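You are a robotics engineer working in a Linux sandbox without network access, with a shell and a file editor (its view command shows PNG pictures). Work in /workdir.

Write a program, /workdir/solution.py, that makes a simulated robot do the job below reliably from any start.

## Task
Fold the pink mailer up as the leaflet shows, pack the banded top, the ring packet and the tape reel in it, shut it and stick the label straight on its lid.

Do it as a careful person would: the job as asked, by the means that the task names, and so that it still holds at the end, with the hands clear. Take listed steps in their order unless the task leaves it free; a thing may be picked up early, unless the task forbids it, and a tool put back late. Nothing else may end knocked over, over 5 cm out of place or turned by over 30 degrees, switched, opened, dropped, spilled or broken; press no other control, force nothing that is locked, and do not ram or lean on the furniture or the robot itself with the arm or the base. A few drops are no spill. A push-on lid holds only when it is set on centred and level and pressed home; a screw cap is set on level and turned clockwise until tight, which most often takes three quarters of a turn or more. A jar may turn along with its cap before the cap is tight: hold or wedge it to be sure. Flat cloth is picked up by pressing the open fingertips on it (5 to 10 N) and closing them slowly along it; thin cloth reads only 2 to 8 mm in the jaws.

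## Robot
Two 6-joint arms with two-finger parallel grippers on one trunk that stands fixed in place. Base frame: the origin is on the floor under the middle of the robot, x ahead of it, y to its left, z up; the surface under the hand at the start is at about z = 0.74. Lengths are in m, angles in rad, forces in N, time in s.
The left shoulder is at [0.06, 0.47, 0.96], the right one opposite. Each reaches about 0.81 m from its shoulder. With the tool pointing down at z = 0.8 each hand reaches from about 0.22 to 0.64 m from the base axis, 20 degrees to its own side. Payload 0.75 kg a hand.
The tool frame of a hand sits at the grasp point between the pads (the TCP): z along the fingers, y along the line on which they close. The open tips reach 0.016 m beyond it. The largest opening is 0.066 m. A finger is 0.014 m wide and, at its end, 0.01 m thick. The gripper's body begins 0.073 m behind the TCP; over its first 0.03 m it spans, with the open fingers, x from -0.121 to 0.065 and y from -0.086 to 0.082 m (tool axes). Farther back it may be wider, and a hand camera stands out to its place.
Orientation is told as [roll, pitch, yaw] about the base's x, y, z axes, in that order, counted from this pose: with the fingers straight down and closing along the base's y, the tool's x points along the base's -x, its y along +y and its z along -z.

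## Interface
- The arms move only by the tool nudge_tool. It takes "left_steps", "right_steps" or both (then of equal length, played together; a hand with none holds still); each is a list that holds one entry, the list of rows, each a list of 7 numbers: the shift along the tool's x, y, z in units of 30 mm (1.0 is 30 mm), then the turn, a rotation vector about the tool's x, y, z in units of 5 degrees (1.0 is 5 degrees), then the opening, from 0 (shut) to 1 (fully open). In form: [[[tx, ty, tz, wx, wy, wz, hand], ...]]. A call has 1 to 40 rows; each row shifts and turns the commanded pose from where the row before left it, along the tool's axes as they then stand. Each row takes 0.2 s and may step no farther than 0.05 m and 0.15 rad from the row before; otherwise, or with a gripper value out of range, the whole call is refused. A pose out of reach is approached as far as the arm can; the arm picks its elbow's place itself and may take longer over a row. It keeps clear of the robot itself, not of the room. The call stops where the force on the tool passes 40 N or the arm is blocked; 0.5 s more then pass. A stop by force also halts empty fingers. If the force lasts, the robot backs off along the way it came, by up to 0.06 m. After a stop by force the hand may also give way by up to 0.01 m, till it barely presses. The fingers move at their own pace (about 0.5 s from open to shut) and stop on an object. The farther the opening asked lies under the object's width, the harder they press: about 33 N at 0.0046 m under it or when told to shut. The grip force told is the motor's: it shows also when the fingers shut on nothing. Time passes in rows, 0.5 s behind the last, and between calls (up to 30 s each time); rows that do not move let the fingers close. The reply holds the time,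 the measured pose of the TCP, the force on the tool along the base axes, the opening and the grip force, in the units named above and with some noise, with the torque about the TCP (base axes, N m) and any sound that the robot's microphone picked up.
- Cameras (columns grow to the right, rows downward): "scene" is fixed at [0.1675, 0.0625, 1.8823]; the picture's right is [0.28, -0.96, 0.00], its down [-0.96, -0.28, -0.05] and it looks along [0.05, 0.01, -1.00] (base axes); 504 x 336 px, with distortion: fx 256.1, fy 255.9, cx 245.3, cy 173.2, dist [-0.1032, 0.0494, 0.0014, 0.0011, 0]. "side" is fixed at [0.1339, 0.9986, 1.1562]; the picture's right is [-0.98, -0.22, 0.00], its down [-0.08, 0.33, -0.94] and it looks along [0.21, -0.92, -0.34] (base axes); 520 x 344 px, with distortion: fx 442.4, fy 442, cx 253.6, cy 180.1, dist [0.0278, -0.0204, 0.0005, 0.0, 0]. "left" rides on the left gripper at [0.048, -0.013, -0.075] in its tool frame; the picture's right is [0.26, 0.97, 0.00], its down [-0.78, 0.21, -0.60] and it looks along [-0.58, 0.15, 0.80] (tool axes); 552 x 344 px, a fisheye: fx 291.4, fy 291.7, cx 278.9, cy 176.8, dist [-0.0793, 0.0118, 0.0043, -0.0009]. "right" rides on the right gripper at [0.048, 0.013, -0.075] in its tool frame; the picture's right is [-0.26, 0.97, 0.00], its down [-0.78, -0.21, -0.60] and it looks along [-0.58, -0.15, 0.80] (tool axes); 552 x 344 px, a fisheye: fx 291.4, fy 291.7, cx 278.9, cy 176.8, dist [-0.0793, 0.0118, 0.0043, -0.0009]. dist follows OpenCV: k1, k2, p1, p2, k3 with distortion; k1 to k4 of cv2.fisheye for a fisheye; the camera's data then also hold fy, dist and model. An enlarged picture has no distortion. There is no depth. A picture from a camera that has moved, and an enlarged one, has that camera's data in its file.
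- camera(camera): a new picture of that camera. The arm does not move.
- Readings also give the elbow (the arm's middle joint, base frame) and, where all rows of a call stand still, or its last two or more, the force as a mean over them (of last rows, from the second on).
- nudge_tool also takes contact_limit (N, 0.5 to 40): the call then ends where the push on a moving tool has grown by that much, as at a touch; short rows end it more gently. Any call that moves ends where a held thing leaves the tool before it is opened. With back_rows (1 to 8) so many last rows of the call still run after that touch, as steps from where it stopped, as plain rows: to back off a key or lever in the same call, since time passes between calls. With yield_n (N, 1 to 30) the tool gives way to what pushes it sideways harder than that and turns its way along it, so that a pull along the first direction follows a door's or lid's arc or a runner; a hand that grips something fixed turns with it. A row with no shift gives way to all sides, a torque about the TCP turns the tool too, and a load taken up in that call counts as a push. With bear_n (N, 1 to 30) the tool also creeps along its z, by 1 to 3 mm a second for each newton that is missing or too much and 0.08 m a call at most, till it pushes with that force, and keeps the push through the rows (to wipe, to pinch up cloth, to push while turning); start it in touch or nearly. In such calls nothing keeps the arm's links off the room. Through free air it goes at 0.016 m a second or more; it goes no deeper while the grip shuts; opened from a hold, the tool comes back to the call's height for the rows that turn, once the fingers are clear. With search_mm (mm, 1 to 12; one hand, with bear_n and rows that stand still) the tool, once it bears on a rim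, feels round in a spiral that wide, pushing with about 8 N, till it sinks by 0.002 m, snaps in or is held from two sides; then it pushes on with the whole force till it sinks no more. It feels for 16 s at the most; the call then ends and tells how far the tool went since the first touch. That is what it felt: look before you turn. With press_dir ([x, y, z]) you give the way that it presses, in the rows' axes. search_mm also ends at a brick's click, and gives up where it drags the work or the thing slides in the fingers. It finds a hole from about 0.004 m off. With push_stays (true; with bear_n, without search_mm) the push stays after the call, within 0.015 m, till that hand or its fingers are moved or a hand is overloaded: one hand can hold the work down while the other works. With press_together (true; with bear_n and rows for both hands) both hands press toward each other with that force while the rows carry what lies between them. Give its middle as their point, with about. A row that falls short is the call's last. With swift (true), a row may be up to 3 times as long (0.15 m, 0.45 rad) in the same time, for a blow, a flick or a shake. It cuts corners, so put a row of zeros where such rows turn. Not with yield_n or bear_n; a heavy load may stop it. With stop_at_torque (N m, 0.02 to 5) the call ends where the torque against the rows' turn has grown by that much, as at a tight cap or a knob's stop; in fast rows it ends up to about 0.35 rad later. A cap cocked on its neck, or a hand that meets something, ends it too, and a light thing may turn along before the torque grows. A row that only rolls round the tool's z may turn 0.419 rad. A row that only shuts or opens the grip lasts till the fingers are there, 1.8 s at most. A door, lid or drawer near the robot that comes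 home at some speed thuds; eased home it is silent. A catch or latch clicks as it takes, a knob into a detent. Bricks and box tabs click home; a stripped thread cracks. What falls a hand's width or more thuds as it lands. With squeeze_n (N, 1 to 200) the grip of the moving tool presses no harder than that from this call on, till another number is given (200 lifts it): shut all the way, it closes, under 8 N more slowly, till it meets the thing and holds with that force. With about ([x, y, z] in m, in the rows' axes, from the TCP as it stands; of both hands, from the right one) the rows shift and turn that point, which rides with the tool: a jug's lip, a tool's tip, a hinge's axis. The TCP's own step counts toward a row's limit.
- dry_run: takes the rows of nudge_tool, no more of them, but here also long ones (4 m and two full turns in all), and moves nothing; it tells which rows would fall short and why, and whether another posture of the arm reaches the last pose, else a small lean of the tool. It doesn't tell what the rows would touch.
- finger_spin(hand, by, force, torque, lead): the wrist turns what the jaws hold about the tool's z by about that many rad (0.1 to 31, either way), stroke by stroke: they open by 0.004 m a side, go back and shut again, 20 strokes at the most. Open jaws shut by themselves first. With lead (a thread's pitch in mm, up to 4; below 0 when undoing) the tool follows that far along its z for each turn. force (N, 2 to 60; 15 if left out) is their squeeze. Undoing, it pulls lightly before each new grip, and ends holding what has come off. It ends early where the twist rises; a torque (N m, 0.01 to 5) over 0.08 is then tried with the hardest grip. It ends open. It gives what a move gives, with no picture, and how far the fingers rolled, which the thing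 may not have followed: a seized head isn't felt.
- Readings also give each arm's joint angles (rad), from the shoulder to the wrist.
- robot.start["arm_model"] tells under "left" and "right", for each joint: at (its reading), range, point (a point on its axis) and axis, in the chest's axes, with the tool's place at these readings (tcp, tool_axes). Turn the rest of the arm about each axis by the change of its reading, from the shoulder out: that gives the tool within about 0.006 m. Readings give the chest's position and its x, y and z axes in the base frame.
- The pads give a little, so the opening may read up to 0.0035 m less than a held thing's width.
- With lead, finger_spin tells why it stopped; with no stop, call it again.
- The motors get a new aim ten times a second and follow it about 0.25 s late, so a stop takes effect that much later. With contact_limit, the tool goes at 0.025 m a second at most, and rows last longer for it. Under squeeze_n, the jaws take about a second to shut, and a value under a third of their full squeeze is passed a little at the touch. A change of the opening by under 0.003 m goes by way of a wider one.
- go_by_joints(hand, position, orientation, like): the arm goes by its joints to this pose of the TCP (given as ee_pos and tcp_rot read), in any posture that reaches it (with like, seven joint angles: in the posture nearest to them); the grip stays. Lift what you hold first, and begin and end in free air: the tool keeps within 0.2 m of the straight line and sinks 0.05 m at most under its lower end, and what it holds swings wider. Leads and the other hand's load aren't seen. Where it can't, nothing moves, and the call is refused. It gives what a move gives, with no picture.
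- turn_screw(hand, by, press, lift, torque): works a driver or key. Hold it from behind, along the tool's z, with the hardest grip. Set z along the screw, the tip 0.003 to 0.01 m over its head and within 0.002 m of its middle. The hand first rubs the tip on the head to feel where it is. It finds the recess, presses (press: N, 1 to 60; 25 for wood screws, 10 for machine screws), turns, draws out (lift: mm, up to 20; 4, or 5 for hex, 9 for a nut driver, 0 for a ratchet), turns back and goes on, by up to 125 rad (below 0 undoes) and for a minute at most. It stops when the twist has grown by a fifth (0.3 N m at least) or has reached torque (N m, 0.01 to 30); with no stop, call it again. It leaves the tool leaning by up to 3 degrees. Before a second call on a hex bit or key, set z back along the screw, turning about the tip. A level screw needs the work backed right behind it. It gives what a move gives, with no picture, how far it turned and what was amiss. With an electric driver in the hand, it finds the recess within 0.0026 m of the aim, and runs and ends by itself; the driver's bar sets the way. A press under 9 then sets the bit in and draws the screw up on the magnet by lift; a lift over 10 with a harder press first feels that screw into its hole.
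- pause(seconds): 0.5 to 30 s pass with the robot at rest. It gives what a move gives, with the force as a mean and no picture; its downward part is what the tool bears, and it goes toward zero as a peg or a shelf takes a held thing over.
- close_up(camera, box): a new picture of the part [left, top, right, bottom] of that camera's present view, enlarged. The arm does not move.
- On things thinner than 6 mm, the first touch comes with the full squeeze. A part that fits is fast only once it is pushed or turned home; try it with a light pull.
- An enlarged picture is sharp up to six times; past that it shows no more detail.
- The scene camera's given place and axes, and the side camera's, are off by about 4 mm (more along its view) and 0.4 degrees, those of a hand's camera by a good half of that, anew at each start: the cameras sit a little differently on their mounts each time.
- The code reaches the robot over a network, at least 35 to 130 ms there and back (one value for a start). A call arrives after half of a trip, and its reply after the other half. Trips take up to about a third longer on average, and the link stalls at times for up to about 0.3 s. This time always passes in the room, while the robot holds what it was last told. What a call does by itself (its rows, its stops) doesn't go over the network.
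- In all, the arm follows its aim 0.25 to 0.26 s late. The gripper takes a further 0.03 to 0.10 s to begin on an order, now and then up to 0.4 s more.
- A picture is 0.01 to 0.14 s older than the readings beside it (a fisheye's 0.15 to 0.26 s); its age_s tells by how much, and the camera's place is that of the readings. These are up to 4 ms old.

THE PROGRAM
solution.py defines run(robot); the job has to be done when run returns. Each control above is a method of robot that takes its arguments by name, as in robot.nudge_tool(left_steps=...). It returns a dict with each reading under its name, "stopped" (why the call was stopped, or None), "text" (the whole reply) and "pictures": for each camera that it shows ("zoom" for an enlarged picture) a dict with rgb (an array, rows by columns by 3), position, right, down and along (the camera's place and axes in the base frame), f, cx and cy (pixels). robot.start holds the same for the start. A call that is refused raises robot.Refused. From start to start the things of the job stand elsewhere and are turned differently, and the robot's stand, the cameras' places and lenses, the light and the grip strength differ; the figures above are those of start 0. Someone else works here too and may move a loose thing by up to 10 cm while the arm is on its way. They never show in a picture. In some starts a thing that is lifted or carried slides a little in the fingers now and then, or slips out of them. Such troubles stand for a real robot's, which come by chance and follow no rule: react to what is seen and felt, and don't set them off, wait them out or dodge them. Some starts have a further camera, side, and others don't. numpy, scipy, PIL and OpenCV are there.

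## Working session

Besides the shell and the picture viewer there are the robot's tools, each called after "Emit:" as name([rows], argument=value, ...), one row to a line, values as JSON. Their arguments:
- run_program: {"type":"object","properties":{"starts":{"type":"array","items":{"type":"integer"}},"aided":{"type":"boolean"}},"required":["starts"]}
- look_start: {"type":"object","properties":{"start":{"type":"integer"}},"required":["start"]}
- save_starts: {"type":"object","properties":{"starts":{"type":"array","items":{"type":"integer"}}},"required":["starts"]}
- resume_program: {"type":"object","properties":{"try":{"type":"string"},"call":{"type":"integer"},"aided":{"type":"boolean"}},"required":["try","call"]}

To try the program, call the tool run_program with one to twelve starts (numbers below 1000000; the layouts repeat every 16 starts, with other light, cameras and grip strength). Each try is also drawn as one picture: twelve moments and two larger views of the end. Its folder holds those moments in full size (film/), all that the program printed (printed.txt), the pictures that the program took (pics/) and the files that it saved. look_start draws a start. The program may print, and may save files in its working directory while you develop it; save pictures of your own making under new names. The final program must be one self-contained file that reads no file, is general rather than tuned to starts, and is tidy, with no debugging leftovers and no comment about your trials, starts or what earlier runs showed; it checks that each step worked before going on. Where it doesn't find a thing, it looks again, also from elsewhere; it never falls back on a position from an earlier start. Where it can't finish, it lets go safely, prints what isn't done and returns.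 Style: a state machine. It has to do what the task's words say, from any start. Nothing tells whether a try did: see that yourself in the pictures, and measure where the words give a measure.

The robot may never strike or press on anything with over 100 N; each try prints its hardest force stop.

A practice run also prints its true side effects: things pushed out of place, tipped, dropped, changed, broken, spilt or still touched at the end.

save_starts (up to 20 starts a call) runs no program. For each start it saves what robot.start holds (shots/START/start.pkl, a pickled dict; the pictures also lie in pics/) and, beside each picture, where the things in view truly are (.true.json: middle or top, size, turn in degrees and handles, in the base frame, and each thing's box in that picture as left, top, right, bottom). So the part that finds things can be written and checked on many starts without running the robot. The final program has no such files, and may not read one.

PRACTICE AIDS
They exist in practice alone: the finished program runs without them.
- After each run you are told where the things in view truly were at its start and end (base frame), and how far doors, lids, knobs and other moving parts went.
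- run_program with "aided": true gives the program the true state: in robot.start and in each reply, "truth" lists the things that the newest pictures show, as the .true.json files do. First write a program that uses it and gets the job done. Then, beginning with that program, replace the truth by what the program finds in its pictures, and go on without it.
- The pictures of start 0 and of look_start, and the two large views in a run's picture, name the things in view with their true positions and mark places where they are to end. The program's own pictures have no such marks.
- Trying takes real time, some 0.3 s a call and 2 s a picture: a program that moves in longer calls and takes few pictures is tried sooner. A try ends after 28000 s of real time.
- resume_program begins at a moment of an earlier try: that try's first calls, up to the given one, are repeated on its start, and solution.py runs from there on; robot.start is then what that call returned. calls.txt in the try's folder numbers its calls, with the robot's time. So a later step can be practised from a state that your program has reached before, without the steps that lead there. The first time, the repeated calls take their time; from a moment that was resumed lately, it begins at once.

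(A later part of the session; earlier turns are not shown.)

```bash
cd /workdir; ls; wc -l src/*.py dev.py; cat solution.py; cat tr.sh
```

```text
__pycache__
an1.py
an2.py
an3.py
an4.py
an5.py
an6.py
an7.py
an8.py
an9.py
cal.pkl
clear.py
dev.py
ex1.py
fk.py
kin.py
kq.py
lab0.py
lay.py
lk.py
mont.py
old090
opt.py
p1.py
pics
pr.sh
r.py
rect0.py
reg.py
rehearse.py
runs
s_ears.py
sh.py
shots
solution.py
src
stages.py
start0
t1.py
t10.py
t11.py
t12.py
t13.py
t14.py
t15.py
t16.py
t17.py
t18.py
t19.py
t2.py
t3.py
t4.py
t5.py
t6.py
t7.py
t8.py
t9.py
tab.py
tr.sh
v
vis.py
   479 src/a_base.py
   150 src/a_goods.py
   332 src/b_move.py
   731 src/c_work.py
   266 src/d_job.py
   120 dev.py
  2078 total
import sys; sys.path.insert(0,'/workdir')
from dev import whole
def run(robot): whole(robot)
#!/bin/bash
# troubles of a batch
for d in runs/$1*; do echo "#### $d"; grep -A1 "TROUBLE" $d/notes.txt | grep -v "^--" | cut -c1-${2:-200} | sed "s/Trouble(//; s/the readings are from after the stop.*measured one//" | awk -v full=${3:-1} '/TROUBLE/{k=$0; sub(/\[[0-9]+\]/,"",k); show=(c[k]++<full); if(show) print; else printf "%s again; ",$1; next} show{print}'; grep -h "MOVED\|REFUSED\|thud\|crack\|label-lid\|END" $d/notes.txt | cut -c1-170 | awk '/REFUSED/{r++; if(r>2) next} {print}'; done
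```

```bash
cd /workdir; cat src/a_base.py
```

```text
"""Fold a roll-end mailer, pack three goods in it, shut it and label it."""
import re
from collections import Counter
from contextlib import suppress

import cv2
import numpy as np
from scipy.ndimage import map_coordinates
from scipy.optimize import least_squares
from scipy.spatial.transform import Rotation

MM = 0.001
TABLE = 0.74
HANDS = ("left", "right")
SIGN = {"left": -1, "right": 1}
EX, EY, EZ = np.eye(3)
DOWN = np.diag([-1.0, 1.0, -1.0])


class Trouble(Exception):
    """A step that could not be done."""


class Refusal(Trouble):
    """A call that the robot refused."""


def require(condition, complaint):
    if not condition:
        raise Trouble(complaint)


def other(hand):
    return "left" if hand == "right" else "right"


def vec(*x):
    return np.array(x, float)


def unit(v):
    v = np.asarray(v, float)
    return v / (np.linalg.norm(v, axis=-1, keepdims=True) + 1e-12)


def turn(v):
    return Rotation.from_rotvec(v).as_matrix()


def turn_of(R):
    return Rotation.from_matrix(R).as_rotvec()


def rot_y(a):
    c, s = np.cos(a), np.sin(a)
    return np.array([[c, 0, s], [0, 1, 0], [-s, 0, c]])


def rot_z(a):
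    c, s = np.cos(a), np.sin(a)
    return np.array([[c, -s, 0], [s, c, 0], [0, 0, 1]])


def wrap(a, period=2 * np.pi):
    return (a + period / 2) % period - period / 2


def ramp(x, zero, one):
    return np.clip((x - zero) / (one - zero), 0, 1)


def corners(low, high, z):
    return np.array([(x, y, z) for x in (low[0], high[0]) for y in (low[1], high[1])], float)


def cuboid(low, high):
    return np.r_[corners(low, high, low[2]), corners(low, high, high[2])]


def sind(a):
    return np.sin(np.radians(a))


def cosd(a):
    return np.cos(np.radians(a))


# ---------------------------------------------------------------- arms

class Arm:
    """Kinematics of one arm, with its joints' offsets, sag and friction. Poses are those of the fingertips."""

    UPPER = vec(0.05955, 0, 0.3)
    FOREARM, TO_TCP, TO_TIP = 0.3, 0.1997, 0.2157
    LOW = vec(-3.05, -1.81, 0.04, -3.05, -1.83, -3.05)
    HIGH = vec(3.05, 1.22, 3.10, 3.05, 2.19, 3.05)
    STIFFNESS = vec(80, 265, 340, 30, 90, 30)
    PLAY = vec(2.5, 0, 0, 3, 3.5, 3.3) * 1e-3
    # The gripper's rail, camera and bracket, then its fingers and the wrist, as boxes in the tool's axes (mm).
    PARTS = np.array([((-30, -86, -117), (30, 86, -89)), ((35, -30, -115), (66, 30, -88)),
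                      ((-121, -25, -160), (-35, 25, -113)), ((-20, -55, -90), (20, 55, -10)),
                      ((-45, -45, -260), (45, 45, -113))])

    def __init__(self, hand, start):
        self.hand, self.side = hand, SIGN[hand]
        self.shoulder = np.array(start["chest position"]) + vec(0.06, -0.47 * self.side, 0)
        self.mirror = vec(self.side, 1, 1, self.side, 1, self.side)
        self.offset = np.zeros(6)
        self.mount = np.zeros(6)
        self.lag = np.array([[0, 3.7, 3.3, 12, 7, 0], [0, 0.7, -0.2, 12, 7, 0]]) * 1e-3
        self.lag_samples = np.ones((2, 6))
        self.bias = np.zeros(6)
        self.lean = np.zeros(6)
        self.travel = np.zeros(6)
        self.force = np.zeros(3)
        self.grip = 1.0
        self.read(start)
        self.aim = self.q.copy()
        self.command = self.q.copy()

    def read(self, reply):
        self.reading = np.delete(reply[self.hand + "_joint angles"], 2)
        self.width = reply[self.hand + "_width"]
        self.load = np.array(reply[self.hand + "_force"])

    @property
    def q(self):
        return self.reading + self.offset

    def chain(self, q, length=TO_TIP):
        q = q * self.mirror
        R0 = rot_z(q[0])
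        R1 = R0 @ rot_y(q[1])
        elbow = self.shoulder + R1 @ self.UPPER
        R2 = R1 @ rot_y(q[2])
        wrist = elbow + R2[:, 2] * self.FOREARM
        R3 = R2 @ rot_z(q[3])
        R = R3 @ rot_y(q[4]) @ rot_z(q[5])
        points = np.array([self.shoulder, self.shoulder, elbow, wrist, wrist, wrist])
        axes = np.array([EZ, R0[:, 1], R0[:, 1], R2[:, 2], R3[:, 1], R[:, 2]]) * self.mirror[:, None]
        return wrist + R[:, 2] * length, R, points, axes

    def pose(self, q=None):
        return self.chain(self.q if q is None else q)[:2]

    def solve(self, p, R, near):
        """Joint angles for a pose, in the posture nearest to `near`; None if there are none."""
        w = p - R[:, 2] * self.TO_TIP - self.shoulder
        upper, d = np.linalg.norm(self.UPPER), np.linalg.norm(w)
        if not 0.1 < d < upper + self.FOREARM - 1e-4:
            return None
        crook = np.arctan2(self.UPPER[0], self.UPPER[2])
        bend = np.arccos((d * d - upper ** 2 - self.FOREARM ** 2) / (2 * upper * self.FOREARM))
        lift = np.arctan2(self.FOREARM * np.sin(bend), upper + self.FOREARM * np.cos(bend))
        q0, q1, q2 = np.arctan2(w[1], w[0]), np.arctan2(np.hypot(w[0], w[1]), w[2]) - lift - crook, bend + crook
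        W = (rot_z(q0) @ rot_y(q1 + q2)).T @ R
        q3, q4, q5 = np.arctan2(W[1, 2], W[0, 2]), np.arccos(np.clip(W[2, 2], -1, 1)), np.arctan2(W[2, 1], -W[2, 0])
        both = [vec(q0, q1, q2, q3, q4, q5) * self.mirror,
                vec(q0, q1, q2, wrap(q3 + np.pi), -q4, wrap(q5 + np.pi)) * self.mirror]
        q = min(both, key=lambda x: np.abs(x - near).sum())
        return q if (q > self.LOW).all() and (q < self.HIGH).all() else None

    def hulls(self):
        """Sets of points, each of which encloses a part of the arm."""
        p, R, joints, _ = self.chain(self.q)
        thick = cuboid([-0.04] * 3, [0.04] * 3)
        return [p + cuboid(*part) * MM @ R.T for part in self.PARTS] + [np.r_[joints[2] + thick, joints[3] + thick]]

    def weight(self, q):
        """The torques that gravity puts on the joints."""
        p, R, points, axes = self.chain(q)
        masses = ((0.8, (points[1] + points[2]) / 2, 1), (0.7, (points[2] + 2 * points[3]) / 3, 2),
                  (0.3, points[3], 3), (0.9, p - 0.126 * R[:, 2] - 0.01 * R[:, 0], 5))
        torque = np.zeros(6)
        for mass, centre, last in masses:
            torque[:last + 1] += (np.cross(centre - points, -9.81 * mass * EZ) * axes).sum(1)[:last + 1]
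        return torque

    def trail(self, q, lean):
        """How far the joints rest from their command, having last moved in the directions `lean`."""
        return self.weight(q) * (self.lag[0] * (1 - lean) + self.lag[1] * (1 + lean)) / 2 - self.PLAY * lean

    def learn(self):
        """Refine the shoulder's and the elbow's friction from a move that has just ended in free air."""
        for j in (1, 2):
            if abs(self.travel[j]) > 0.015:
                k = int(self.travel[j] > 0)
                self.lag_samples[k, j] += 1
                seen = (self.reading[j] - self.command[j]) / self.weight(self.q)[j]
                self.lag[k, j] += (seen - self.lag[k, j]) / min(self.lag_samples[k, j], 8)

    def halted(self):
        """After a stop the arm is left where it stands, pushing on nothing."""
        self.command, self.aim = self.reading - self.trail(self.q, 0), self.q
        self.force, self.lean, self.bias = np.zeros(3), np.zeros(6), np.zeros(6)

    def row_to(self, q, grip, force):
        """The row that brings the joints to q and pushes with `force`, with sag and friction allowed for."""
        step = q - self.aim
        self.lean = np.clip(self.lean + step / 0.002, -1, 1)
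        self.travel = np.where(self.travel * step < 0, 0, self.travel) + step
        p, _, points, axes = self.chain(q)
        push = (np.cross(p - points, force) * axes).sum(1) / self.STIFFNESS
        command = q - self.offset - self.trail(q, self.lean) - self.bias + push
        p0, R0 = self.chain(self.command, self.TO_TCP)[:2]
        p1, R1 = self.chain(command, self.TO_TCP)[:2]
        self.aim, self.command, self.grip, self.force = q, command, grip, force
        return [*(R0.T @ (p1 - p0) / 0.03), *(np.degrees(turn_of(R0.T @ R1)) / 5), float(grip)]


# ---------------------------------------------------------------- pictures

class View:
    """A picture with the place of its camera."""

    def __init__(self, picture):
        self.data = {k: v for k, v in picture.items() if k != "rgb"}
        self.rgb = picture["rgb"]
        u, _, vt = np.linalg.svd(np.array([picture["right"], picture["down"], picture["along"]]).T)
        self.R, self.t = u @ vt, np.array(picture["position"])
        self.told = self.R, self.t
        smooth = cv2.GaussianBlur(self.rgb.astype(np.float32), (0, 0), 0.7)
        self.light = smooth.mean(2)
        self.pink = (smooth[..., 0] - smooth[..., 1]) / (self.light + 20)
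        self.dark = 0.47 * np.percentile(self.light, 88)
        bright = self.light > self.dark
        excess = self.pink - np.percentile(self.pink[self.light > 1.6 * self.dark], 20)
        pink = excess > np.interp(self.light / self.dark, [0.9, 1.2, 1.7], [0.25, 0.16, 0.085])
        self.evidence = np.where(pink, 1.0, -1.0 * bright).astype(np.float32)
        self.blocked = np.zeros_like(self.evidence)

    def project(self, P, R=None, t=None):
        X = (np.asarray(P) - (self.t if t is None else t)) @ (self.R if R is None else R)
        d, k = self.data, self.data.get("dist")
        if d.get("model") == "fisheye":
            r = np.hypot(X[..., 0], X[..., 1]) + 1e-12
            a = np.minimum(np.arctan2(r, X[..., 2]), 1.4)
            s = a * (1 + k[0] * a ** 2 + k[1] * a ** 4 + k[2] * a ** 6 + k[3] * a ** 8) / r
            x, y = X[..., 0] * s, X[..., 1] * s
        else:
            z = np.maximum(X[..., 2], 1e-3)
            x, y = X[..., 0] / z, X[..., 1] / z
            if d.get("model") == "radial":
                r2 = x * x + y * y
                s = 1 + k[0] * r2 + k[1] * r2 ** 2 + k[4] * r2 ** 3
                x, y = (x * s + 2 * k[2] * x * y + k[3] * (r2 + 2 * x * x),
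                        y * s + k[2] * (r2 + 2 * y * y) + 2 * k[3] * x * y)
        return np.stack([d["f"] * x + d["cx"], d.get("fy", d["f"]) * y + d["cy"]], -1)

    def hide(self, hulls):
        """Disregard what is not pink within the outlines of these sets of points."""
        mask = np.zeros(self.light.shape, np.uint8)
        for points in hulls:
            cv2.fillConvexPoly(mask, cv2.convexHull(np.clip(self.project(points), -9000, 9000).astype(np.int32)), 1)
        hidden = (mask > 0) & (self.evidence < 1)
        self.evidence[hidden], self.blocked = 0, hidden.astype(np.float32)

    def inside(self, q, margin=2):
        h, w = self.light.shape
        return (q[..., 0] > margin) & (q[..., 0] < w - 1 - margin) & (q[..., 1] > margin) & (q[..., 1] < h - 1 - margin)

    @staticmethod
    def sample(image, q):
        return map_coordinates(image, [q[..., 1], q[..., 0]], order=1, mode="nearest")

    def pink_edges(self, q, normal, reach):
        """For each pixel q: how far along its normal the pink ends, and whether it does."""
        s, k = np.arange(-reach - 2.5, reach + 2.51, 0.5), 5
        xy = q[:, None] + normal[:, None] * s[None, :, None]
        pink, light = self.sample(self.pink, xy), self.sample(self.light, xy)
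        ends = np.maximum(*(self.sample(self.evidence, xy + gap * normal[:, None]) for gap in (2, 5))) < 0.5
        beyond = (light > 0.9 * self.dark) & (self.sample(self.blocked, xy) < 0.5) & ends
        drop = (pink[:, :-2 * k] - pink[:, 2 * k:]) * beyond[:, 2 * k:] * (light[:, :-2 * k] > 0.75 * self.dark)
        first, rows = np.argmax(drop - 0.0005 * np.abs(s[k:-k]), 1), np.arange(len(q))
        step = (pink * (light + 20))[rows[:, None], first[:, None] + np.arange(2 * k + 1)]
        share = np.clip((step - step[:, -1:]) / (step[:, :1] - step[:, -1:] + 1e-6), 0, 1).sum(1)
        return s[first] + 0.5 * (share - 0.5), self.inside(xy).all(1) & (drop[rows, first] > 0.075)

    def match_outline(self, P, N, reach):
        """Which points P of a flat outline with normals N show as an edge, with the edge's pixels and normals."""
        q = self.project(P)
        along = self.project(P + np.cross(N, EZ) * MM) - q
        normal = unit(np.stack([along[:, 1], -along[:, 0]], 1))
        normal *= np.sign((normal * (self.project(P + N * MM) - q)).sum(1))[:, None]
        shift, seen = self.pink_edges(q, normal, reach)
        seen &= (P - self.t) @ self.R[:, 2] > 0.03
        return seen, (q + normal * shift[:, None])[seen], normal[seen]


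# ---------------------------------------------------------------- the flat blank
# The mailer's frame: u to its right, v to its back, w up, in mm from the middle of the floor's underside.

CARD = 2.7
BLANK_HALF = [
    [(0, -110.6), (5.6, -112.2), (9.5, -115.8), (11, -121.3), (80, -121.3)],
    [(81, -119.4), (99.2, -118.1), (124, -103.8), (124, -55.8), (120, -51.5)],
    [(125, -50.4), (156.3, -50.4)], [(157, -46.3), (232.8, -43), (232.8, -11)],
    [(232.8, 11), (232.8, 43), (157, 46.3)], [(156.3, 50.4), (125, 50.4)],
    [(120, 52), (124, 56.5), (124, 104), (99.4, 118.5), (82, 119.6)],
    [(76, 125), (82, 125.7), (93, 129.3), (103.4, 134.7), (113.8, 142), (125, 152.4), (135.2, 164.2), (135.2, 187),
     (73, 210)],
    [(67, 219), (67, 262), (65.3, 269.8), (60.5, 277), (53.5, 281.6), (45.5, 283.3), (0, 283.3)]]


def blank_outline(step=4):
    P, N = [], []
    for line in BLANK_HALF:
        for a, b in zip(np.array(line), np.array(line[1:])):
            n, d = max(1, int(np.linalg.norm(b - a) / step)), unit(b - a)
            for t in (np.arange(n) + 0.5) / n:
                u, v = a + (b - a) * t
                P += [(u, v, CARD), (-u, v, CARD)]
                N += [(d[1], -d[0], 0), (-d[1], -d[0], 0)]
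    return np.array(P), np.array(N)


class Place:
    """Where the mailer stands: the middle of its floor, and its turn from square to the robot."""

    def __init__(self, x, y, yaw):
        self.x = vec(x, y, yaw)
        self.origin, self.R = vec(x, y, TABLE), rot_z(yaw - np.pi / 2)

    def at(self, P):
        return np.asarray(P, float) * MM @ self.R.T + self.origin

    def local(self, P):
        return (np.asarray(P) - self.origin) @ self.R / MM


# ---------------------------------------------------------------- the mailer as hinged panels

def panel_table():
    """name: (parent, a point of the crease, the way out from it, outline), all as they lie in the flat blank."""
    def both(half):
        return half + [(-u, v) for u, v in half[::-1] if u]

    ear = [(80, 51.7), (120, 51.7), (124, 56), (124, 104), (99.3, 118.3), (80, 119.6)]
    table = {
        "floor": (None, None, None, both([(83.2, -49), (83.2, 49)])),
        "front": ("floor", (0, -49), (0, -1), both(BLANK_HALF[0] + [(80, -49)])),
        "back": ("floor", (0, 49), (0, 1), both([(80, 49), (80, 122.2)])),
        "lid": ("back", (0, 122.2), (0, 1), both([(72.5, 122.2), (72.5, 217.3)])),
        "tuck": ("lid", (0, 217.3), (0, 1), both([(67, 217.3)] + BLANK_HALF[-1][1:-1]))}
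    for side, s in SIGN.items():
        for name, parent, u, outline in (
                ("front ear", "front", 80, [(u, -v) for u, v in ear[::-1]]),
                ("back ear", "back", 80, ear),
                ("wing", "lid", 72.5, [(72.5, 125)] + BLANK_HALF[-2][1:-1] + [(72.5, 210.2)]),
                ("outer", "floor", 83.2, [(83.2, -50.4), (156.2, -50.4), (156.2, 50.4), (83.2, 50.4)]),
                ("top", side + " outer", 156.2, [(156.2, -46.3), (163, -46.3), (163, 46.3), (156.2, 46.3)]),
                ("inner", side + " top", 163, [(163, -46.3), (232.8, -43), (232.8, 43), (163, 46.3)])):
            table[side + " " + name] = (parent, (s * u, 0), (s, 0), [(s * u, v) for u, v in outline[::s]])
    return table


PANELS = panel_table()


def panel_frames(folds):
    """For each panel, the turn and shift that take it from the flat blank to where these folds (degrees) put it."""
    frames = {"floor": (np.eye(3), np.zeros(3))}
    for name, (parent, crease, out, _) in PANELS.items():
        if parent:
            R0, t0 = frames[parent]
            R, c = turn(vec(out[1], -out[0], 0) * np.radians(folds.get(name, 0))), vec(*crease, CARD / 2)
            frames[name] = R0 @ R, R0 @ (c - R @ c) + t0
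    return frames


def panel_rims(step=5):
    """Points round each panel's outline, the directions along it, and the panels they belong to."""
    points, along, owner = [], [], []
    for i, (_, _, _, outline) in enumerate(PANELS.values()):
        corners = np.array(outline, float)
        for a, b in zip(corners, np.roll(corners, -1, 0)):
            n = int(np.ceil(np.linalg.norm(b - a) / step))
            points += [a + (b - a) * t for t in np.arange(n) / n]
            along += [(b - a) / n] * n
            owner += [i] * n
    return np.array(points), np.array(along), np.array(owner)


RIM, RIM_STEP, RIM_OWNER = panel_rims()


def rim_points(place, folds, eye, shift=0.0):
    """The rims of the faces that the mailer turns toward an eye, in the base frame."""
    frames = panel_frames(folds)
    R, t = (np.array([frames[name][k] for name in PANELS]) for k in (0, 1))
    upper = ((place.local(eye) - t) * R[:, :, 2]).sum(1) > CARD / 2
    flat = np.c_[RIM + shift * RIM_STEP, CARD * upper[RIM_OWNER]]
    return place.at(np.einsum("nij,nj->ni", R[RIM_OWNER], flat) + t[RIM_OWNER])


def silhouette(view, place, folds):
    q = np.round(np.clip(view.project(rim_points(place, folds, view.t)), -2000, 2000) * 16).astype(np.int32)
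    mask = np.zeros(view.light.shape, np.uint8)
    for i in range(len(PANELS)):
        cv2.fillPoly(mask, [q[RIM_OWNER == i]], 1, shift=4)
    return mask


def likeness(view, place, folds):
    """How much pink the mailer's silhouette covers, less the bright background that it covers."""
    return float(view.evidence[silhouette(view, place, folds) > 0].sum())


def boundary(view, place, folds):
    """The pixels of the rim points, their outward normals, and which of them lie on the silhouette's edge."""
    mask, P = silhouette(view, place, folds).astype(np.float32), rim_points(place, folds, view.t, 0.5)
    q = view.project(P)
    along = view.project(rim_points(place, folds, view.t, 0.7)) - q
    normal = unit(np.c_[along[:, 1], -along[:, 0]])
    ahead, behind = (view.sample(mask, q + s * 3 * normal) for s in (1, -1))
    return q, normal * np.sign(behind - ahead)[:, None], (np.abs(behind - ahead) > 0.9) & view.inside(q)


def agreement(view, place, folds):
    """The share of the silhouette's edge, of what is not hidden, that has pink inside it and none outside."""
    q, normal, edge = boundary(view, place, folds)
    step = 5 * MM * view.data["f"] / np.linalg.norm(view.t - place.origin)
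    inner, outer = (np.round(view.sample(view.evidence, q[edge] + s * step * normal[edge])) for s in (-1, 1))
    good, bad = (inner > 0) & (outer < 0), (inner < 0) | (outer > 0)
    return good.sum() / (good.sum() + bad.sum() + 5)


def find_mailer(view, place, folds):
    """The place, within 0.15 m and 45 degrees of a given one, where the mailer's silhouette covers the pink best."""
    evidence = cv2.resize(view.evidence, None, fx=0.5, fy=0.5, interpolation=cv2.INTER_AREA)
    middle = place.at((0, 0, 40))
    pixels = (view.project(middle + 0.01 * np.array([EX, EY])) - view.project(middle)) / 0.01 / 2
    reach = int(0.15 * np.linalg.norm(pixels[0]))
    evidence = cv2.copyMakeBorder(evidence, *[reach] * 4, cv2.BORDER_CONSTANT, value=0)
    best = (-np.inf,)
    for yaw in place.x[2] + np.radians(np.arange(-45, 46, 3)):
        mask = silhouette(view, Place(*place.x[:2], yaw), folds).astype(np.float32)
        score = cv2.matchTemplate(evidence, cv2.resize(mask, None, fx=0.5, fy=0.5, interpolation=cv2.INTER_AREA), cv2.TM_CCORR)
        _, top, _, at = cv2.minMaxLoc(score)
        best = max(best, (top, *(place.x[:2] + np.linalg.solve(pixels.T, vec(*at) - reach)), yaw))
    return Place(*best[1:])


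def fit_mailer(view, place, folds, loose, reaches):
    """Fit the place and the folds named in `loose`, each within its span, to the pink edges in a view.
    Gives both, and how uncertain each loose fold is."""
    def model(x):
        return Place(*x[:3]), {**folds, **dict(zip(loose, x[3:]))}

    x = guess = np.r_[place.x, [folds[name] for name in loose]]
    prior = np.r_[0.01, 0.01, 0.08, [20] * len(loose)]
    bounds = np.array([(-np.inf, np.inf)] * 3 + [(low - 1, high + 1) for low, high in loose.values()]).T
    for reach in reaches:
        q, normal, edge = boundary(view, *model(x))
        shift, seen = view.pink_edges(q, normal, reach)
        seen &= edge
        found, normal = (q + normal * shift[:, None])[seen], normal[seen]

        def misfit(y):
            return np.r_[((view.project(rim_points(*model(y), view.t, 0.5)[seen]) - found) * normal).sum(1),
                         (y - guess) / prior * 0.5]

        fit = least_squares(misfit, x, bounds=bounds, loss="cauchy", f_scale=max(reach / 5, 0.7), x_scale=prior, max_nfev=12)
        x = fit.x
    doubt = np.sqrt(np.diag(np.linalg.inv(fit.jac.T @ fit.jac + np.diag(0.01 / prior ** 2))))
    return *model(x), dict(zip(loose, doubt[3:]))


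def measure_mailer(view, place, folds, spans):
    """The mailer's place near a given one, its folds with those in `spans` measured where they show, and how well it fits."""
    fitted = dict(folds)
    trust = 350 * (view.data["f"] * MM / np.linalg.norm(view.t - place.origin)) ** 2
    for reaches in ((20, 10, 5), (6, 4, 3)):
        for name, (low, high) in spans.items():
            believed = np.clip(fitted.get(name, 0), low, high)
            fitted[name] = max([believed, *np.arange(low, high + 1, 3)],
                               key=lambda a: likeness(view, place, {**fitted, name: a}) + trust * (a == believed))
        place, fitted, doubt = fit_mailer(view, place, fitted, spans, reaches)
    return place, {**folds, **{name: fitted[name] for name in spans if doubt[name] < 5}}, agreement(view, place, fitted)
```

```bash
cd /workdir; cat src/a_goods.py src/b_move.py
```

```text
# ---------------------------------------------------------------- the goods and the label

BOARD = 0.009
GOODS = {"banded top": (115, 50, 17), "ring packet": (58, 42, 16), "tape reel": (50, 50, 16)}


class Plan:
    """A picture laid flat at some height, as lightness, redness and blueness relative to the table's."""

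    def __init__(self, view, low, high, z, cell):
        self.xs, self.ys = (np.arange(a, b, cell) for a, b in zip(low, high))
        self.cell = cell / MM
        points = np.stack(np.meshgrid(self.xs, self.ys, [z], indexing="ij"), -1)[:, :, 0]
        q = view.project(points)
        self.seen = view.inside(q) & ((points - view.t) @ view.R[:, 2] > 0.02)
        r, g, b = np.log(cv2.GaussianBlur(view.rgb.astype(np.float32), (0, 0), 0.9) + 4).transpose(2, 0, 1)
        channels = (r + g + b) / 3, r - g, b - g
        table = (view.light > 0.6 * np.percentile(view.light, 90)) & (np.abs(r - g - 0.04) < 0.12)
        self.light, self.red, self.blue = (view.sample(c - np.median(c[table]), q) for c in channels)

    def response(self, evidence, pattern):
        return cv2.filter2D((evidence * self.seen).astype(np.float32), -1, pattern.astype(np.float32),
                            borderType=cv2.BORDER_CONSTANT)

    def grid(self, reach, yaw=0.0):
        """The cells of a pattern in mm, along and across a direction."""
        steps = np.arange(-int(reach / self.cell), int(reach / self.cell) + 1) * self.cell
        x, y = np.meshgrid(steps, steps, indexing="ij")
        return x * np.cos(yaw) + y * np.sin(yaw), y * np.cos(yaw) - x * np.sin(yaw)

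    def peak(self, score):
        i, j = np.unravel_index(score.argmax(), score.shape)
        return float(score[i, j]), self.xs[i], self.ys[j]

    def rectangle(self, evidence, length, width, gap=0):
        """The best (score, x, y, yaw) for a rectangle of evidence with none round it nor in a gap across its middle."""
        def attempt(yaw):
            along, across = np.abs(self.grid(np.hypot(length, width) / 2 + 10, yaw))
            out = np.maximum(along - length / 2, across - width / 2)
            inside = ramp(-np.maximum(out, gap / 2 - along if gap else out), -self.cell / 2, self.cell / 2)
            return *self.peak(self.response(evidence, (inside - (1 - inside) * (out < 8)) / inside.sum())), yaw

        best = max(attempt(yaw) for yaw in np.radians(np.arange(0, 180, 8)))
        return max(attempt(best[3] + step) for step in np.radians(np.arange(-5, 5.1, 1)))

    def disc(self, evidence, diameter):
        """The best (score, x, y, 0) for a disc of evidence that is lighter than what is round it."""
        x, y = self.grid(diameter / 2 + 6)
        radius = np.hypot(x, y) + 1e-6
        rim, inside = ramp(np.abs(radius - diameter / 2), 2.5, 1), radius < diameter / 2 - 2
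        slope = np.gradient(cv2.GaussianBlur(self.light, (0, 0), 1.2 / self.cell), self.cell)
        steep = np.hypot(*slope) + 0.01
        edge = -sum(self.response(s / steep, rim * d / radius / rim.sum()) for s, d in zip(slope, (x, y)))
        return *self.peak(edge * self.response(evidence, inside / inside.sum())), 0.0


def find_good(view, name, low, high, z, cell=0.002):
    """Where one of the goods lies between two corners, and its turn; None if it does not show."""
    plan, (length, width, _) = Plan(view, low, high, z, cell), GOODS[name]
    if name == "banded top":
        gold = ramp(plan.blue, -0.09, -0.16) * ramp(plan.red, 0.24, 0.18) * ramp(plan.red, -0.12, -0.05)
        found = plan.rectangle(gold * ramp(plan.light, -1.2, -0.9), length, width, gap=42)
    elif name == "ring packet":
        found = plan.rectangle(ramp(plan.blue, 0.01, 0.05) * ramp(plan.red, -0.08, -0.18), length, width)
    else:
        white = ramp(plan.light, -0.4, -0.2) * ramp(np.abs(plan.red), 0.14, 0.09) * ramp(plan.blue, -0.12, -0.07)
        found = plan.disc(white, width)
    return vec(*found[1:]) if found[0] > 0.35 else None


def on_board(view, point):
    """Whether the green board shows at a point."""
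    plan = Plan(view, point - 0.008, point + 0.008, TABLE + BOARD, MM)
    return (plan.red[plan.seen] < -0.18).sum() > 0.15 * plan.seen.sum()


def board_edge(plan):
    """The least y at which the green board shows."""
    green = cv2.erode(((plan.red < -0.18) & (plan.blue < 0) & plan.seen).astype(np.uint8), np.ones((3, 3), np.uint8))
    columns = np.flatnonzero(green[plan.xs < 0.5].sum(0) > 2)
    return plan.ys[columns[0] - 1] if len(columns) else np.inf


def footprint(name, spot):
    half = vec(*GOODS[name][:2]) * MM / 2
    return corners(-half, half, 0) @ rot_z(spot[2]).T + vec(*spot[:2], 0)


def free_spot(plan, name, spot, others, least_y):
    """The level, empty place nearest to a thing at which it lies beyond `least_y` and there is room for the fingers."""
    radius = np.hypot(*GOODS[name][:2]) * MM / 2
    disc = np.hypot(*plan.grid(radius / MM + 8)) < radius / MM + 8
    green = plan.response(plan.red < -0.18, disc / disc.sum())
    bare = plan.response((np.abs(plan.red) < 0.1) & (np.abs(plan.blue) < 0.1), disc / disc.sum())
    x, y = np.meshgrid(plan.xs, plan.ys, indexing="ij")
    cost = np.hypot(x - spot[0], y - spot[1]) + 3 * (1 - np.maximum(green, bare))
    for other, at in others.items():
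        cost += 5 * np.maximum(0, radius + np.hypot(*GOODS[other][:2]) * MM / 2 + 0.02 - np.hypot(x - at[0], y - at[1]))
    cost[(y < least_y + radius) | (y > 0.58) | (x < 0.28) | (x > 0.5)] = np.inf
    i, j = np.unravel_index(cost.argmin(), cost.shape)
    return vec(x[i, j], y[i, j], TABLE + 0.003 + BOARD * (green[i, j] > 0.1))


FEEDER_TOP = TABLE + 0.075
LABEL_PINCH = (17, -35)
LABEL_DROOP = np.radians(2)


def find_label(view, low, high, cell=0.002, yaws=np.arange(-42, 43, 6)):
    """The place of the label on its dark feeder, with v along it toward its top line; None if it does not show."""
    plan = Plan(view, low, high, FEEDER_TOP, cell)
    bright = ramp(plan.light, -0.75, -0.3) - 0.5

    def attempt(yaw):
        v, u = plan.grid(125, yaw)
        label = ramp(np.maximum(np.abs(u) - 30, np.abs(v) - 42.5), plan.cell / 2, -plan.cell / 2)
        top = (np.abs(u) < 54) & (v > -12) & (v < 70)
        return *plan.peak(plan.response(bright, top * (2 * label - 1) / top.sum())), yaw

    best = max(attempt(yaw) for yaw in np.radians(yaws))
    best = max(attempt(best[3] + step) for step in np.radians(np.arange(-4, 4.1, 1)))
    return Place(*best[1:]) if best[0] > 0.38 else None


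def label_outline():
    t = np.linspace(-0.9, 0.9, 25)
    sides = [(np.c_[30 * s + 0 * t, 42.5 * t], (s, 0)) for s in (1, -1)] + [(np.c_[30 * t, 42.5 * s + 0 * t], (0, s)) for s in (1, -1)]
    return np.concatenate([P for P, _ in sides]), np.concatenate([np.tile([*N, 0], (len(t), 1)) for _, N in sides])


def fit_label(view, place, centre, slope):
    """The label over the pink lid, near `centre` in the mailer's frame and rising by `slope` along u and v.
    Gives how far it is off along u and v (mm) and its turn, or None if it does not show."""
    P, N = label_outline()
    P = np.c_[P / np.sqrt(1 + slope ** 2), P / np.sqrt(1 + slope ** 2) @ slope]

    def outline(x):
        return place.at(P @ rot_z(x[2]).T + centre + [x[0], x[1], 0])

    x = np.zeros(3)
    for reach in (24, 12, 6, 4):
        seen, edge, normal = view.match_outline(outline(x), -N @ (place.R @ rot_z(x[2])).T, reach)
        if seen.sum() < 30:
            return None
        fit = least_squares(lambda y: np.r_[((view.project(outline(y)[seen]) - edge) * normal).sum(1), y * [0.05, 0.05, 2]],
                            x, loss="cauchy", f_scale=reach / 6, x_scale=[1, 1, 0.02])
        x = fit.x
    return x if (np.abs(fit.fun[:-3]) < 1.5).sum() > 35 else None


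# ---------------------------------------------------------------- moving and looking

# Postures, as joint angles to stay near.
PLAIN = vec(1, 0.5, 1.5, 0, 1, 0)
CAMERA_AHEAD = vec(1, 0.5, 1.5, 0, 1, -2.5)
SIDE_ON = vec(0.5, 0.8, 1.6, -1.6, -0.9, 1.5)


def tool(azimuth, tilt, spin=0):
    """Tool axes in the mailer's frame, for a right hand. The hand leans by `tilt` degrees toward `azimuth`
    (0 is right, -90 the front); with no spin the fingers close level and the camera is underneath."""
    return rot_z(np.radians(azimuth)) @ rot_y(np.radians(tilt)) @ np.diag([1.0, -1, -1]) @ rot_z(np.radians(spin))


def pad_tool(facing, out, side=0, camera=-90):
    """Tool axes with the fingers closing along the azimuth `facing`. The hand leans that way by `out` degrees, and by
    `side` degrees toward its camera, which stands `camera` degrees round from there."""
    return rot_z(np.radians(facing)) @ rot_y(np.radians(out)) @ tool(camera, side)


def pad_corner(R, grip, outward):
    """From the middle of the hand: the lower corner of the outer finger's pad, with the height of the lowest point."""
    y = R[:, 1] * np.sign(R[:, 1] @ outward)
    corner = 33 * grip * y - 7 * R[:, 0] * np.sign(R[2, 0].round(6))
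    return corner + EZ * min(0, 10 * y[2])


def finger_shape(fingers):
    """Points on the edges of the fingers named by 1 and -1 (mm, in the tool's axes, from the inner edge of the end)."""
    z = np.arange(0, 90, 2.0)
    wide, thick = np.minimum(28, 7 + z * 0.32), np.clip(0.45 * z, 10, 26)
    return np.concatenate([np.c_[sx * x, sy * y, -z] for sx in (1, -1) for sy in fingers
                           for x, y in ((wide, 0 * z), (7 + 0 * z, thick), ((wide + 7) / 2, thick / 2))])


def against(R, folds, panels, uv, finger=0, grip=0.0, face=-1):
    """Where the hand is when a finger (0 for both, shut) touches, over `uv`, the outer face of some panels that lie
    in one plane. With face=1 it is the inner face."""
    axes, shift = panel_frames(folds)[panels[0]]
    points = finger_shape([finger] if finger else [1, -1]) @ R.T @ axes + vec(*uv, 0)
    outlines = [np.array(PANELS[name][3], np.float32) for name in panels]
    over = [any(cv2.pointPolygonTest(o, (u, v), False) >= 0 for o in outlines) for u, v, _ in points]
    height = CARD * (face > 0) - face * (face * points[over, 2]).min()
    return axes @ vec(*uv, height) + shift - R[:, 1] * 33 * grip * finger


class Way:
    """A waypoint of the fingertips in the base frame. What is left out stays as it was."""

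    def __init__(self, p=None, R=None, grip=None, force=None, speed=0.08, rows=1):
        self.p, self.R, self.grip, self.force, self.speed, self.rows = p, R, grip, force, speed, rows


class Body:
    """Both arms and the cameras."""

    def __init__(self, robot):
        self.robot = robot
        self.arms = {h: Arm(h, robot.start) for h in HANDS}
        self.scene = View(robot.start["pictures"]["scene"])
        self.scene.camera, self.scene_error = "scene", np.zeros(6)
        self.clicks = 0

    def call(self, name, **arguments):
        try:
            reply = getattr(self.robot, name)(**arguments)
        except self.robot.Refused as refusal:
            raise Refusal(str(refusal))
        self.clicks += len(re.findall(r"heard:.*click", reply["text"]))
        if "left_joint angles" in reply:
            for arm in self.arms.values():
                arm.read(reply)
        return reply

    def halted(self):
        for arm in self.arms.values():
            arm.halted()

    def by_joints(self, hand, p, R, like):
        """Go through free air by the joints. This also ties the commanded pose to a known one."""
        arm = self.arms[hand]
        q = arm.solve(p, R, like)
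        require(q is not None, "the %s hand cannot reach a pose it needs" % hand)
        command = q - arm.offset - arm.trail(q, 0)
        tcp, axes = arm.chain(command, arm.TO_TCP)[:2]
        reply = self.call("go_by_joints", hand=hand, position=tcp.tolist(), like=np.insert(command, 2, 0).tolist(),
                          orientation=Rotation.from_matrix(axes @ DOWN).as_euler("xyz").tolist())
        if reply["stopped"]:
            self.halted()
            raise Trouble(reply["stopped"])
        arm.command, arm.aim, arm.force, arm.bias, arm.travel = command, arm.q, np.zeros(3), np.zeros(6), np.zeros(6)
        arm.lean = np.clip((q - arm.q) / (arm.trail(q, 0) - arm.trail(q, 1)), -1, 1)

    def jump(self, hand, p, R, like=PLAIN):
        """Go through free air; where there is no direct way, by way of a pose above the goal."""
        try:
            self.by_joints(hand, p, R, like)
        except Refusal:
            with suppress(Refusal):
                self.by_joints(hand, vec(0.33, -0.36 * SIGN[hand], 1.05), DOWN, PLAIN)
            with suppress(Trouble):
                self.by_joints(hand, vec(p[0], p[1], max(p[2], 1.0)), R, like)
            self.by_joints(hand, p, R, like)

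    def leg(self, arm, state, way):
        """A function giving (p, R, grip, force) part of the way to a waypoint, and how many rows it needs."""
        q, grip0, force0 = state
        p0, R0 = arm.pose(q)
        p1, R1 = p0 if way.p is None else way.p, R0 if way.R is None else way.R
        grip1, force1 = grip0 if way.grip is None else way.grip, force0 if way.force is None else way.force
        twist = turn_of(R0.T @ R1)
        rows = max(way.rows, np.linalg.norm(p1 - p0) / (0.2 * way.speed), np.linalg.norm(twist) / 0.09,
                   np.linalg.norm(force1 - force0) / 4)
        notches = max(1, int(abs(grip1 - grip0) / 0.065))
        return (lambda t: (p0 + (p1 - p0) * t, R0 @ turn(twist * t),
                           grip1 + (grip0 - grip1) * np.floor((1 - t) * notches + 0.49) / notches,
                           force0 + (force1 - force0) * t)), int(np.ceil(rows - 1e-6))

    def plan(self, ways):
        """Joint angles, grips and forces, row by row, for lists of waypoints that the hands pass together."""
        state = {h: (self.arms[h].aim, self.arms[h].grip, self.arms[h].force) for h in ways}
        steps = {h: [] for h in ways}
        for i in range(max(map(len, ways.values()))):
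            legs = {h: self.leg(self.arms[h], state[h], w[i] if i < len(w) else Way()) for h, w in ways.items()}
            n = max(rows for _, rows in legs.values())
            for rows in (n, 2 * n, 4 * n):
                paths = {h: self.joint_path(self.arms[h], state[h][0], part, rows) for h, (part, _) in legs.items()}
                if all(paths.values()):
                    break
            else:
                raise Trouble("a hand cannot follow its path")
            for h, path in paths.items():
                steps[h] += path
                state[h] = path[-1]
        return steps

    @staticmethod
    def joint_path(arm, q, part, rows):
        path = []
        for t in np.arange(1, rows + 1) / rows:
            p, R, grip, force = part(t)
            before, q = q, arm.solve(p, R, q)
            if q is None or np.abs(q - before).max() > 0.2:
                return None
            path.append((q, grip, force))
        return path

    def move(self, ways, free=False, holding=False, **options):
        """Pass the waypoints. `free` says that the hands end touching nothing, `holding` that they carry a thing."""
        steps = self.plan(ways)
        for h in steps:
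            self.arms[h].travel = np.zeros(6)
            if free:
                self.arms[h].bias = np.zeros(6)
        first = 0
        while first < max(map(len, steps.values())):
            rows = {h + "_steps": [[self.arms[h].row_to(*s) for s in steps[h][first:first + 40]]] for h in steps}
            try:
                stopped = self.call("nudge_tool", **rows, **options)["stopped"]
            except Refusal as refusal:
                stopped = str(refusal)
            if not stopped:
                first += 40
                continue
            for h, arm in self.arms.items():
                steps.setdefault(h, [(arm.aim, arm.grip, arm.force)] * max(map(len, steps.values())))
            self.halted()
            row = re.search(r"in row (\d+)", stopped)
            require(row and "held thing left" in stopped and not holding, stopped)
            first += max(1, int(row.group(1)) - 1)
        for h in ways if free else ():
            self.arms[h].learn()

    def error(self, hand):
        """How far the fingertips are from where they were sent."""
        arm = self.arms[hand]
        return arm.pose()[0] - arm.pose(arm.aim)[0]

    def settle(self, *hands, within=1.5 * MM):
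        """Work off what friction has left of the last move. Only for hands that touch nothing."""
        for _ in range(3):
            off = [h for h in hands if np.linalg.norm(self.error(h)) > within]
            if not off:
                return
            rows = {}
            for h in off:
                arm = self.arms[h]
                goal, miss = arm.aim, arm.q - arm.aim
                sliding = (miss * arm.lean < 0) & (np.abs(arm.lean) > 0.9)
                arm.bias += 0.5 * miss * sliding
                arm.aim = goal + miss * (np.abs(miss) > 0.0008)
                rows[h + "_steps"] = [[arm.row_to(goal, arm.grip, arm.force)]]
            self.call("nudge_tool", **rows)

    def picture(self, camera, box=None):
        if box is None:
            view = View(self.call("camera", camera=camera)["pictures"][camera])
        else:
            view = View(self.call("close_up", camera=camera, box=[int(round(x)) for x in box])["pictures"]["zoom"])
        view.camera = camera
        view.reading = self.arms[camera].reading if camera in self.arms else None
        self.correct(view)
        view.hide([hull for hand, arm in self.arms.items() if hand != camera for hull in arm.hulls()])
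        return view

    def correct(self, view):
        """Put the camera of a view where it truly was."""
        R, t = view.told
        if view.camera in self.arms:
            arm = self.arms[view.camera]
            view.R, view.t = hand_camera(arm, view, arm.offset, arm.mount)
        elif view.camera == "scene":
            view.R, view.t = turn(self.scene_error[:3]) @ R, t + self.scene_error[3:]

    def from_above(self, points, margin=0.02):
        """An enlarged scene picture that holds these points."""
        q = self.scene.project(points)
        pad = margin * self.scene.data["f"] / np.linalg.norm(np.mean(points, 0) - self.scene.t)
        h, w = self.scene.light.shape
        low, high = np.maximum(q.min(0) - pad, 0), np.minimum(q.max(0) + pad, [w, h])
        return self.picture("scene", [*low, *high])


def hand_camera(arm, view, offset, mount):
    p0, R0 = arm.pose(view.reading)
    p1, R1 = arm.pose(view.reading + offset)
    return R1 @ turn(mount[:3]) @ R0.T @ view.told[0], p1 + R1 @ (R0.T @ (view.told[1] - p0) + mount[3:])


def find_blank(view):
    """The place of the flat blank, by laying its shape over the pink of a picture in all turns."""
    cell = 0.004
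    xs, ys = np.arange(-0.1, 0.85, cell), np.arange(-0.6, 0.6, cell)
    q = view.project(np.stack(np.meshgrid(xs, ys, [TABLE + CARD * MM], indexing="ij"), -1)[:, :, 0])
    score = (view.sample(view.evidence, q) * view.inside(q)).astype(np.float32)
    half = np.array([p for line in BLANK_HALF for p in line])
    shape = np.r_[half, half[::-1] * [-1, 1]]
    best = (-np.inf,)
    for yaw in np.radians(np.arange(-70, 71, 2)):
        pattern = np.zeros((161, 161), np.float32)
        corners = np.c_[shape, np.zeros(len(shape))] @ rot_z(yaw - np.pi / 2).T * MM / cell + 80
        cv2.fillPoly(pattern, [np.round(corners[:, 1::-1]).astype(np.int32)], 1)
        fit = cv2.filter2D(score, -1, pattern, borderType=cv2.BORDER_CONSTANT) / pattern.sum()
        i, j = np.unravel_index(fit.argmax(), fit.shape)
        best = max(best, (fit[i, j], xs[i], ys[j], yaw))
    return fit_blank(view, Place(*best[1:])) if best[0] > 0.5 else None


def fit_blank(view, place, reaches=(10, 5, 3)):
    P, N = blank_outline()
    for reach in reaches:
        seen, edge, normal = view.match_outline(place.at(P), N @ place.R.T, reach)
        if seen.sum() < 60:
            return None
        fit = least_squares(lambda x: ((view.project(Place(*x).at(P[seen])) - edge) * normal).sum(1), place.x,
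                            loss="cauchy", f_scale=reach / 8, x_scale=0.01)
        place = Place(*fit.x)
    return place


def locate_camera(view, place):
    """Move a view's camera to where the flat blank says it is; gives the weight matrix of that pose, or None."""
    P, N = blank_outline()
    P, N = place.at(P), N @ place.R.T
    for reach in (36, 24, 14, 8, 5, 4):
        seen, edge, normal = view.match_outline(P, N, reach)
        if seen.sum() < 40:
            return None

        def misfit(x):
            q = view.project(P[seen], turn(x[:3]) @ view.R, view.t + x[3:])
            return np.r_[((q - edge) * normal).sum(1), x[:3] * 3, x[3:] * 30]

        fit = least_squares(misfit, np.zeros(6), loss="soft_l1" if reach > 10 else "cauchy", f_scale=reach / 10,
                            x_scale=0.01)
        view.R, view.t = turn(fit.x[:3]) @ view.R, view.t + fit.x[3:]
    if (np.abs(fit.fun[:-6]) < 0.5).sum() < max(90, 0.75 * seen.sum()):
        return None
    spread = np.linalg.inv(fit.jac.T @ fit.jac) * 0.36 + np.diag([0.001 ** 2] * 3 + [0.0003 ** 2] * 3)
    return np.linalg.cholesky(np.linalg.inv(spread)).T


def calibrate_arms(body, place, views):
    """Fit the joints' offsets, the cameras' mounts and the blank's place to located hand pictures."""
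    def misfit(x):
        true, out = Place(*(place.x + x[24:])), []
        spin = true.R @ place.R.T
        for view, weight in views:
            own = x[:12] if view.camera == "left" else x[12:24]
            R, t = hand_camera(body.arms[view.camera], view, own[:6], own[6:])
            out += list(weight @ np.r_[turn_of(spin @ view.R @ R.T), true.at(place.local(view.t)) - t])
        return np.r_[out, x / np.r_[np.tile([0.015, 0.006, 0.008, 0.04, 0.04, 0.04] + [0.003] * 6, 2), [0.01] * 3]]

    while True:
        require(all(sum(view.camera == hand for view, _ in views) > 2 for hand in HANDS), "the hands' cameras did not see the blank")
        fit = least_squares(misfit, np.zeros(27), loss="soft_l1", x_scale=0.01)
        errors = np.sqrt(np.mean(fit.fun[:-27].reshape(-1, 6) ** 2, 1))
        if errors.max() < 2.5:
            break
        views.pop(errors.argmax())
    for arm, own in zip(body.arms.values(), (fit.x[:12], fit.x[12:24])):
        arm.aim = arm.aim + own[:6] - arm.offset
        arm.offset, arm.mount = own[:6], own[6:]
    return Place(*(place.x + fit.x[24:]))


def calibrate_scene(body, place, view):
    """Fit the scene camera's pose to a picture of the blank at a known place."""
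    P, N = blank_outline()
    P, N = place.at(P), N @ place.R.T
    for reach in (14, 6, 3):
        seen, edge, normal = view.match_outline(P, N, reach)

        def misfit(x):
            q = view.project(P[seen], turn(x[:3]) @ view.told[0], view.told[1] + x[3:])
            return np.r_[((q - edge) * normal).sum(1), x / 0.005]

        body.scene_error = least_squares(misfit, body.scene_error, loss="soft_l1", f_scale=0.5, x_scale=0.01).x
        body.correct(view)
    body.correct(body.scene)


def body_clearance(p, R, points):
    """How far (mm) some points are from the gripper's rail, camera and bracket."""
    local = (points - p) @ R / MM
    return min(np.linalg.norm(np.maximum(0, np.maximum(low - local, local - high)), axis=1).min()
               for low, high in Arm.PARTS[:3])


BASE_EDGE = np.array([(x, y, 0.833) for x in (0.10, 0.12, 0.14, 0.16, 0.18) for y in np.arange(-0.7, 0.7, 0.02)])
```

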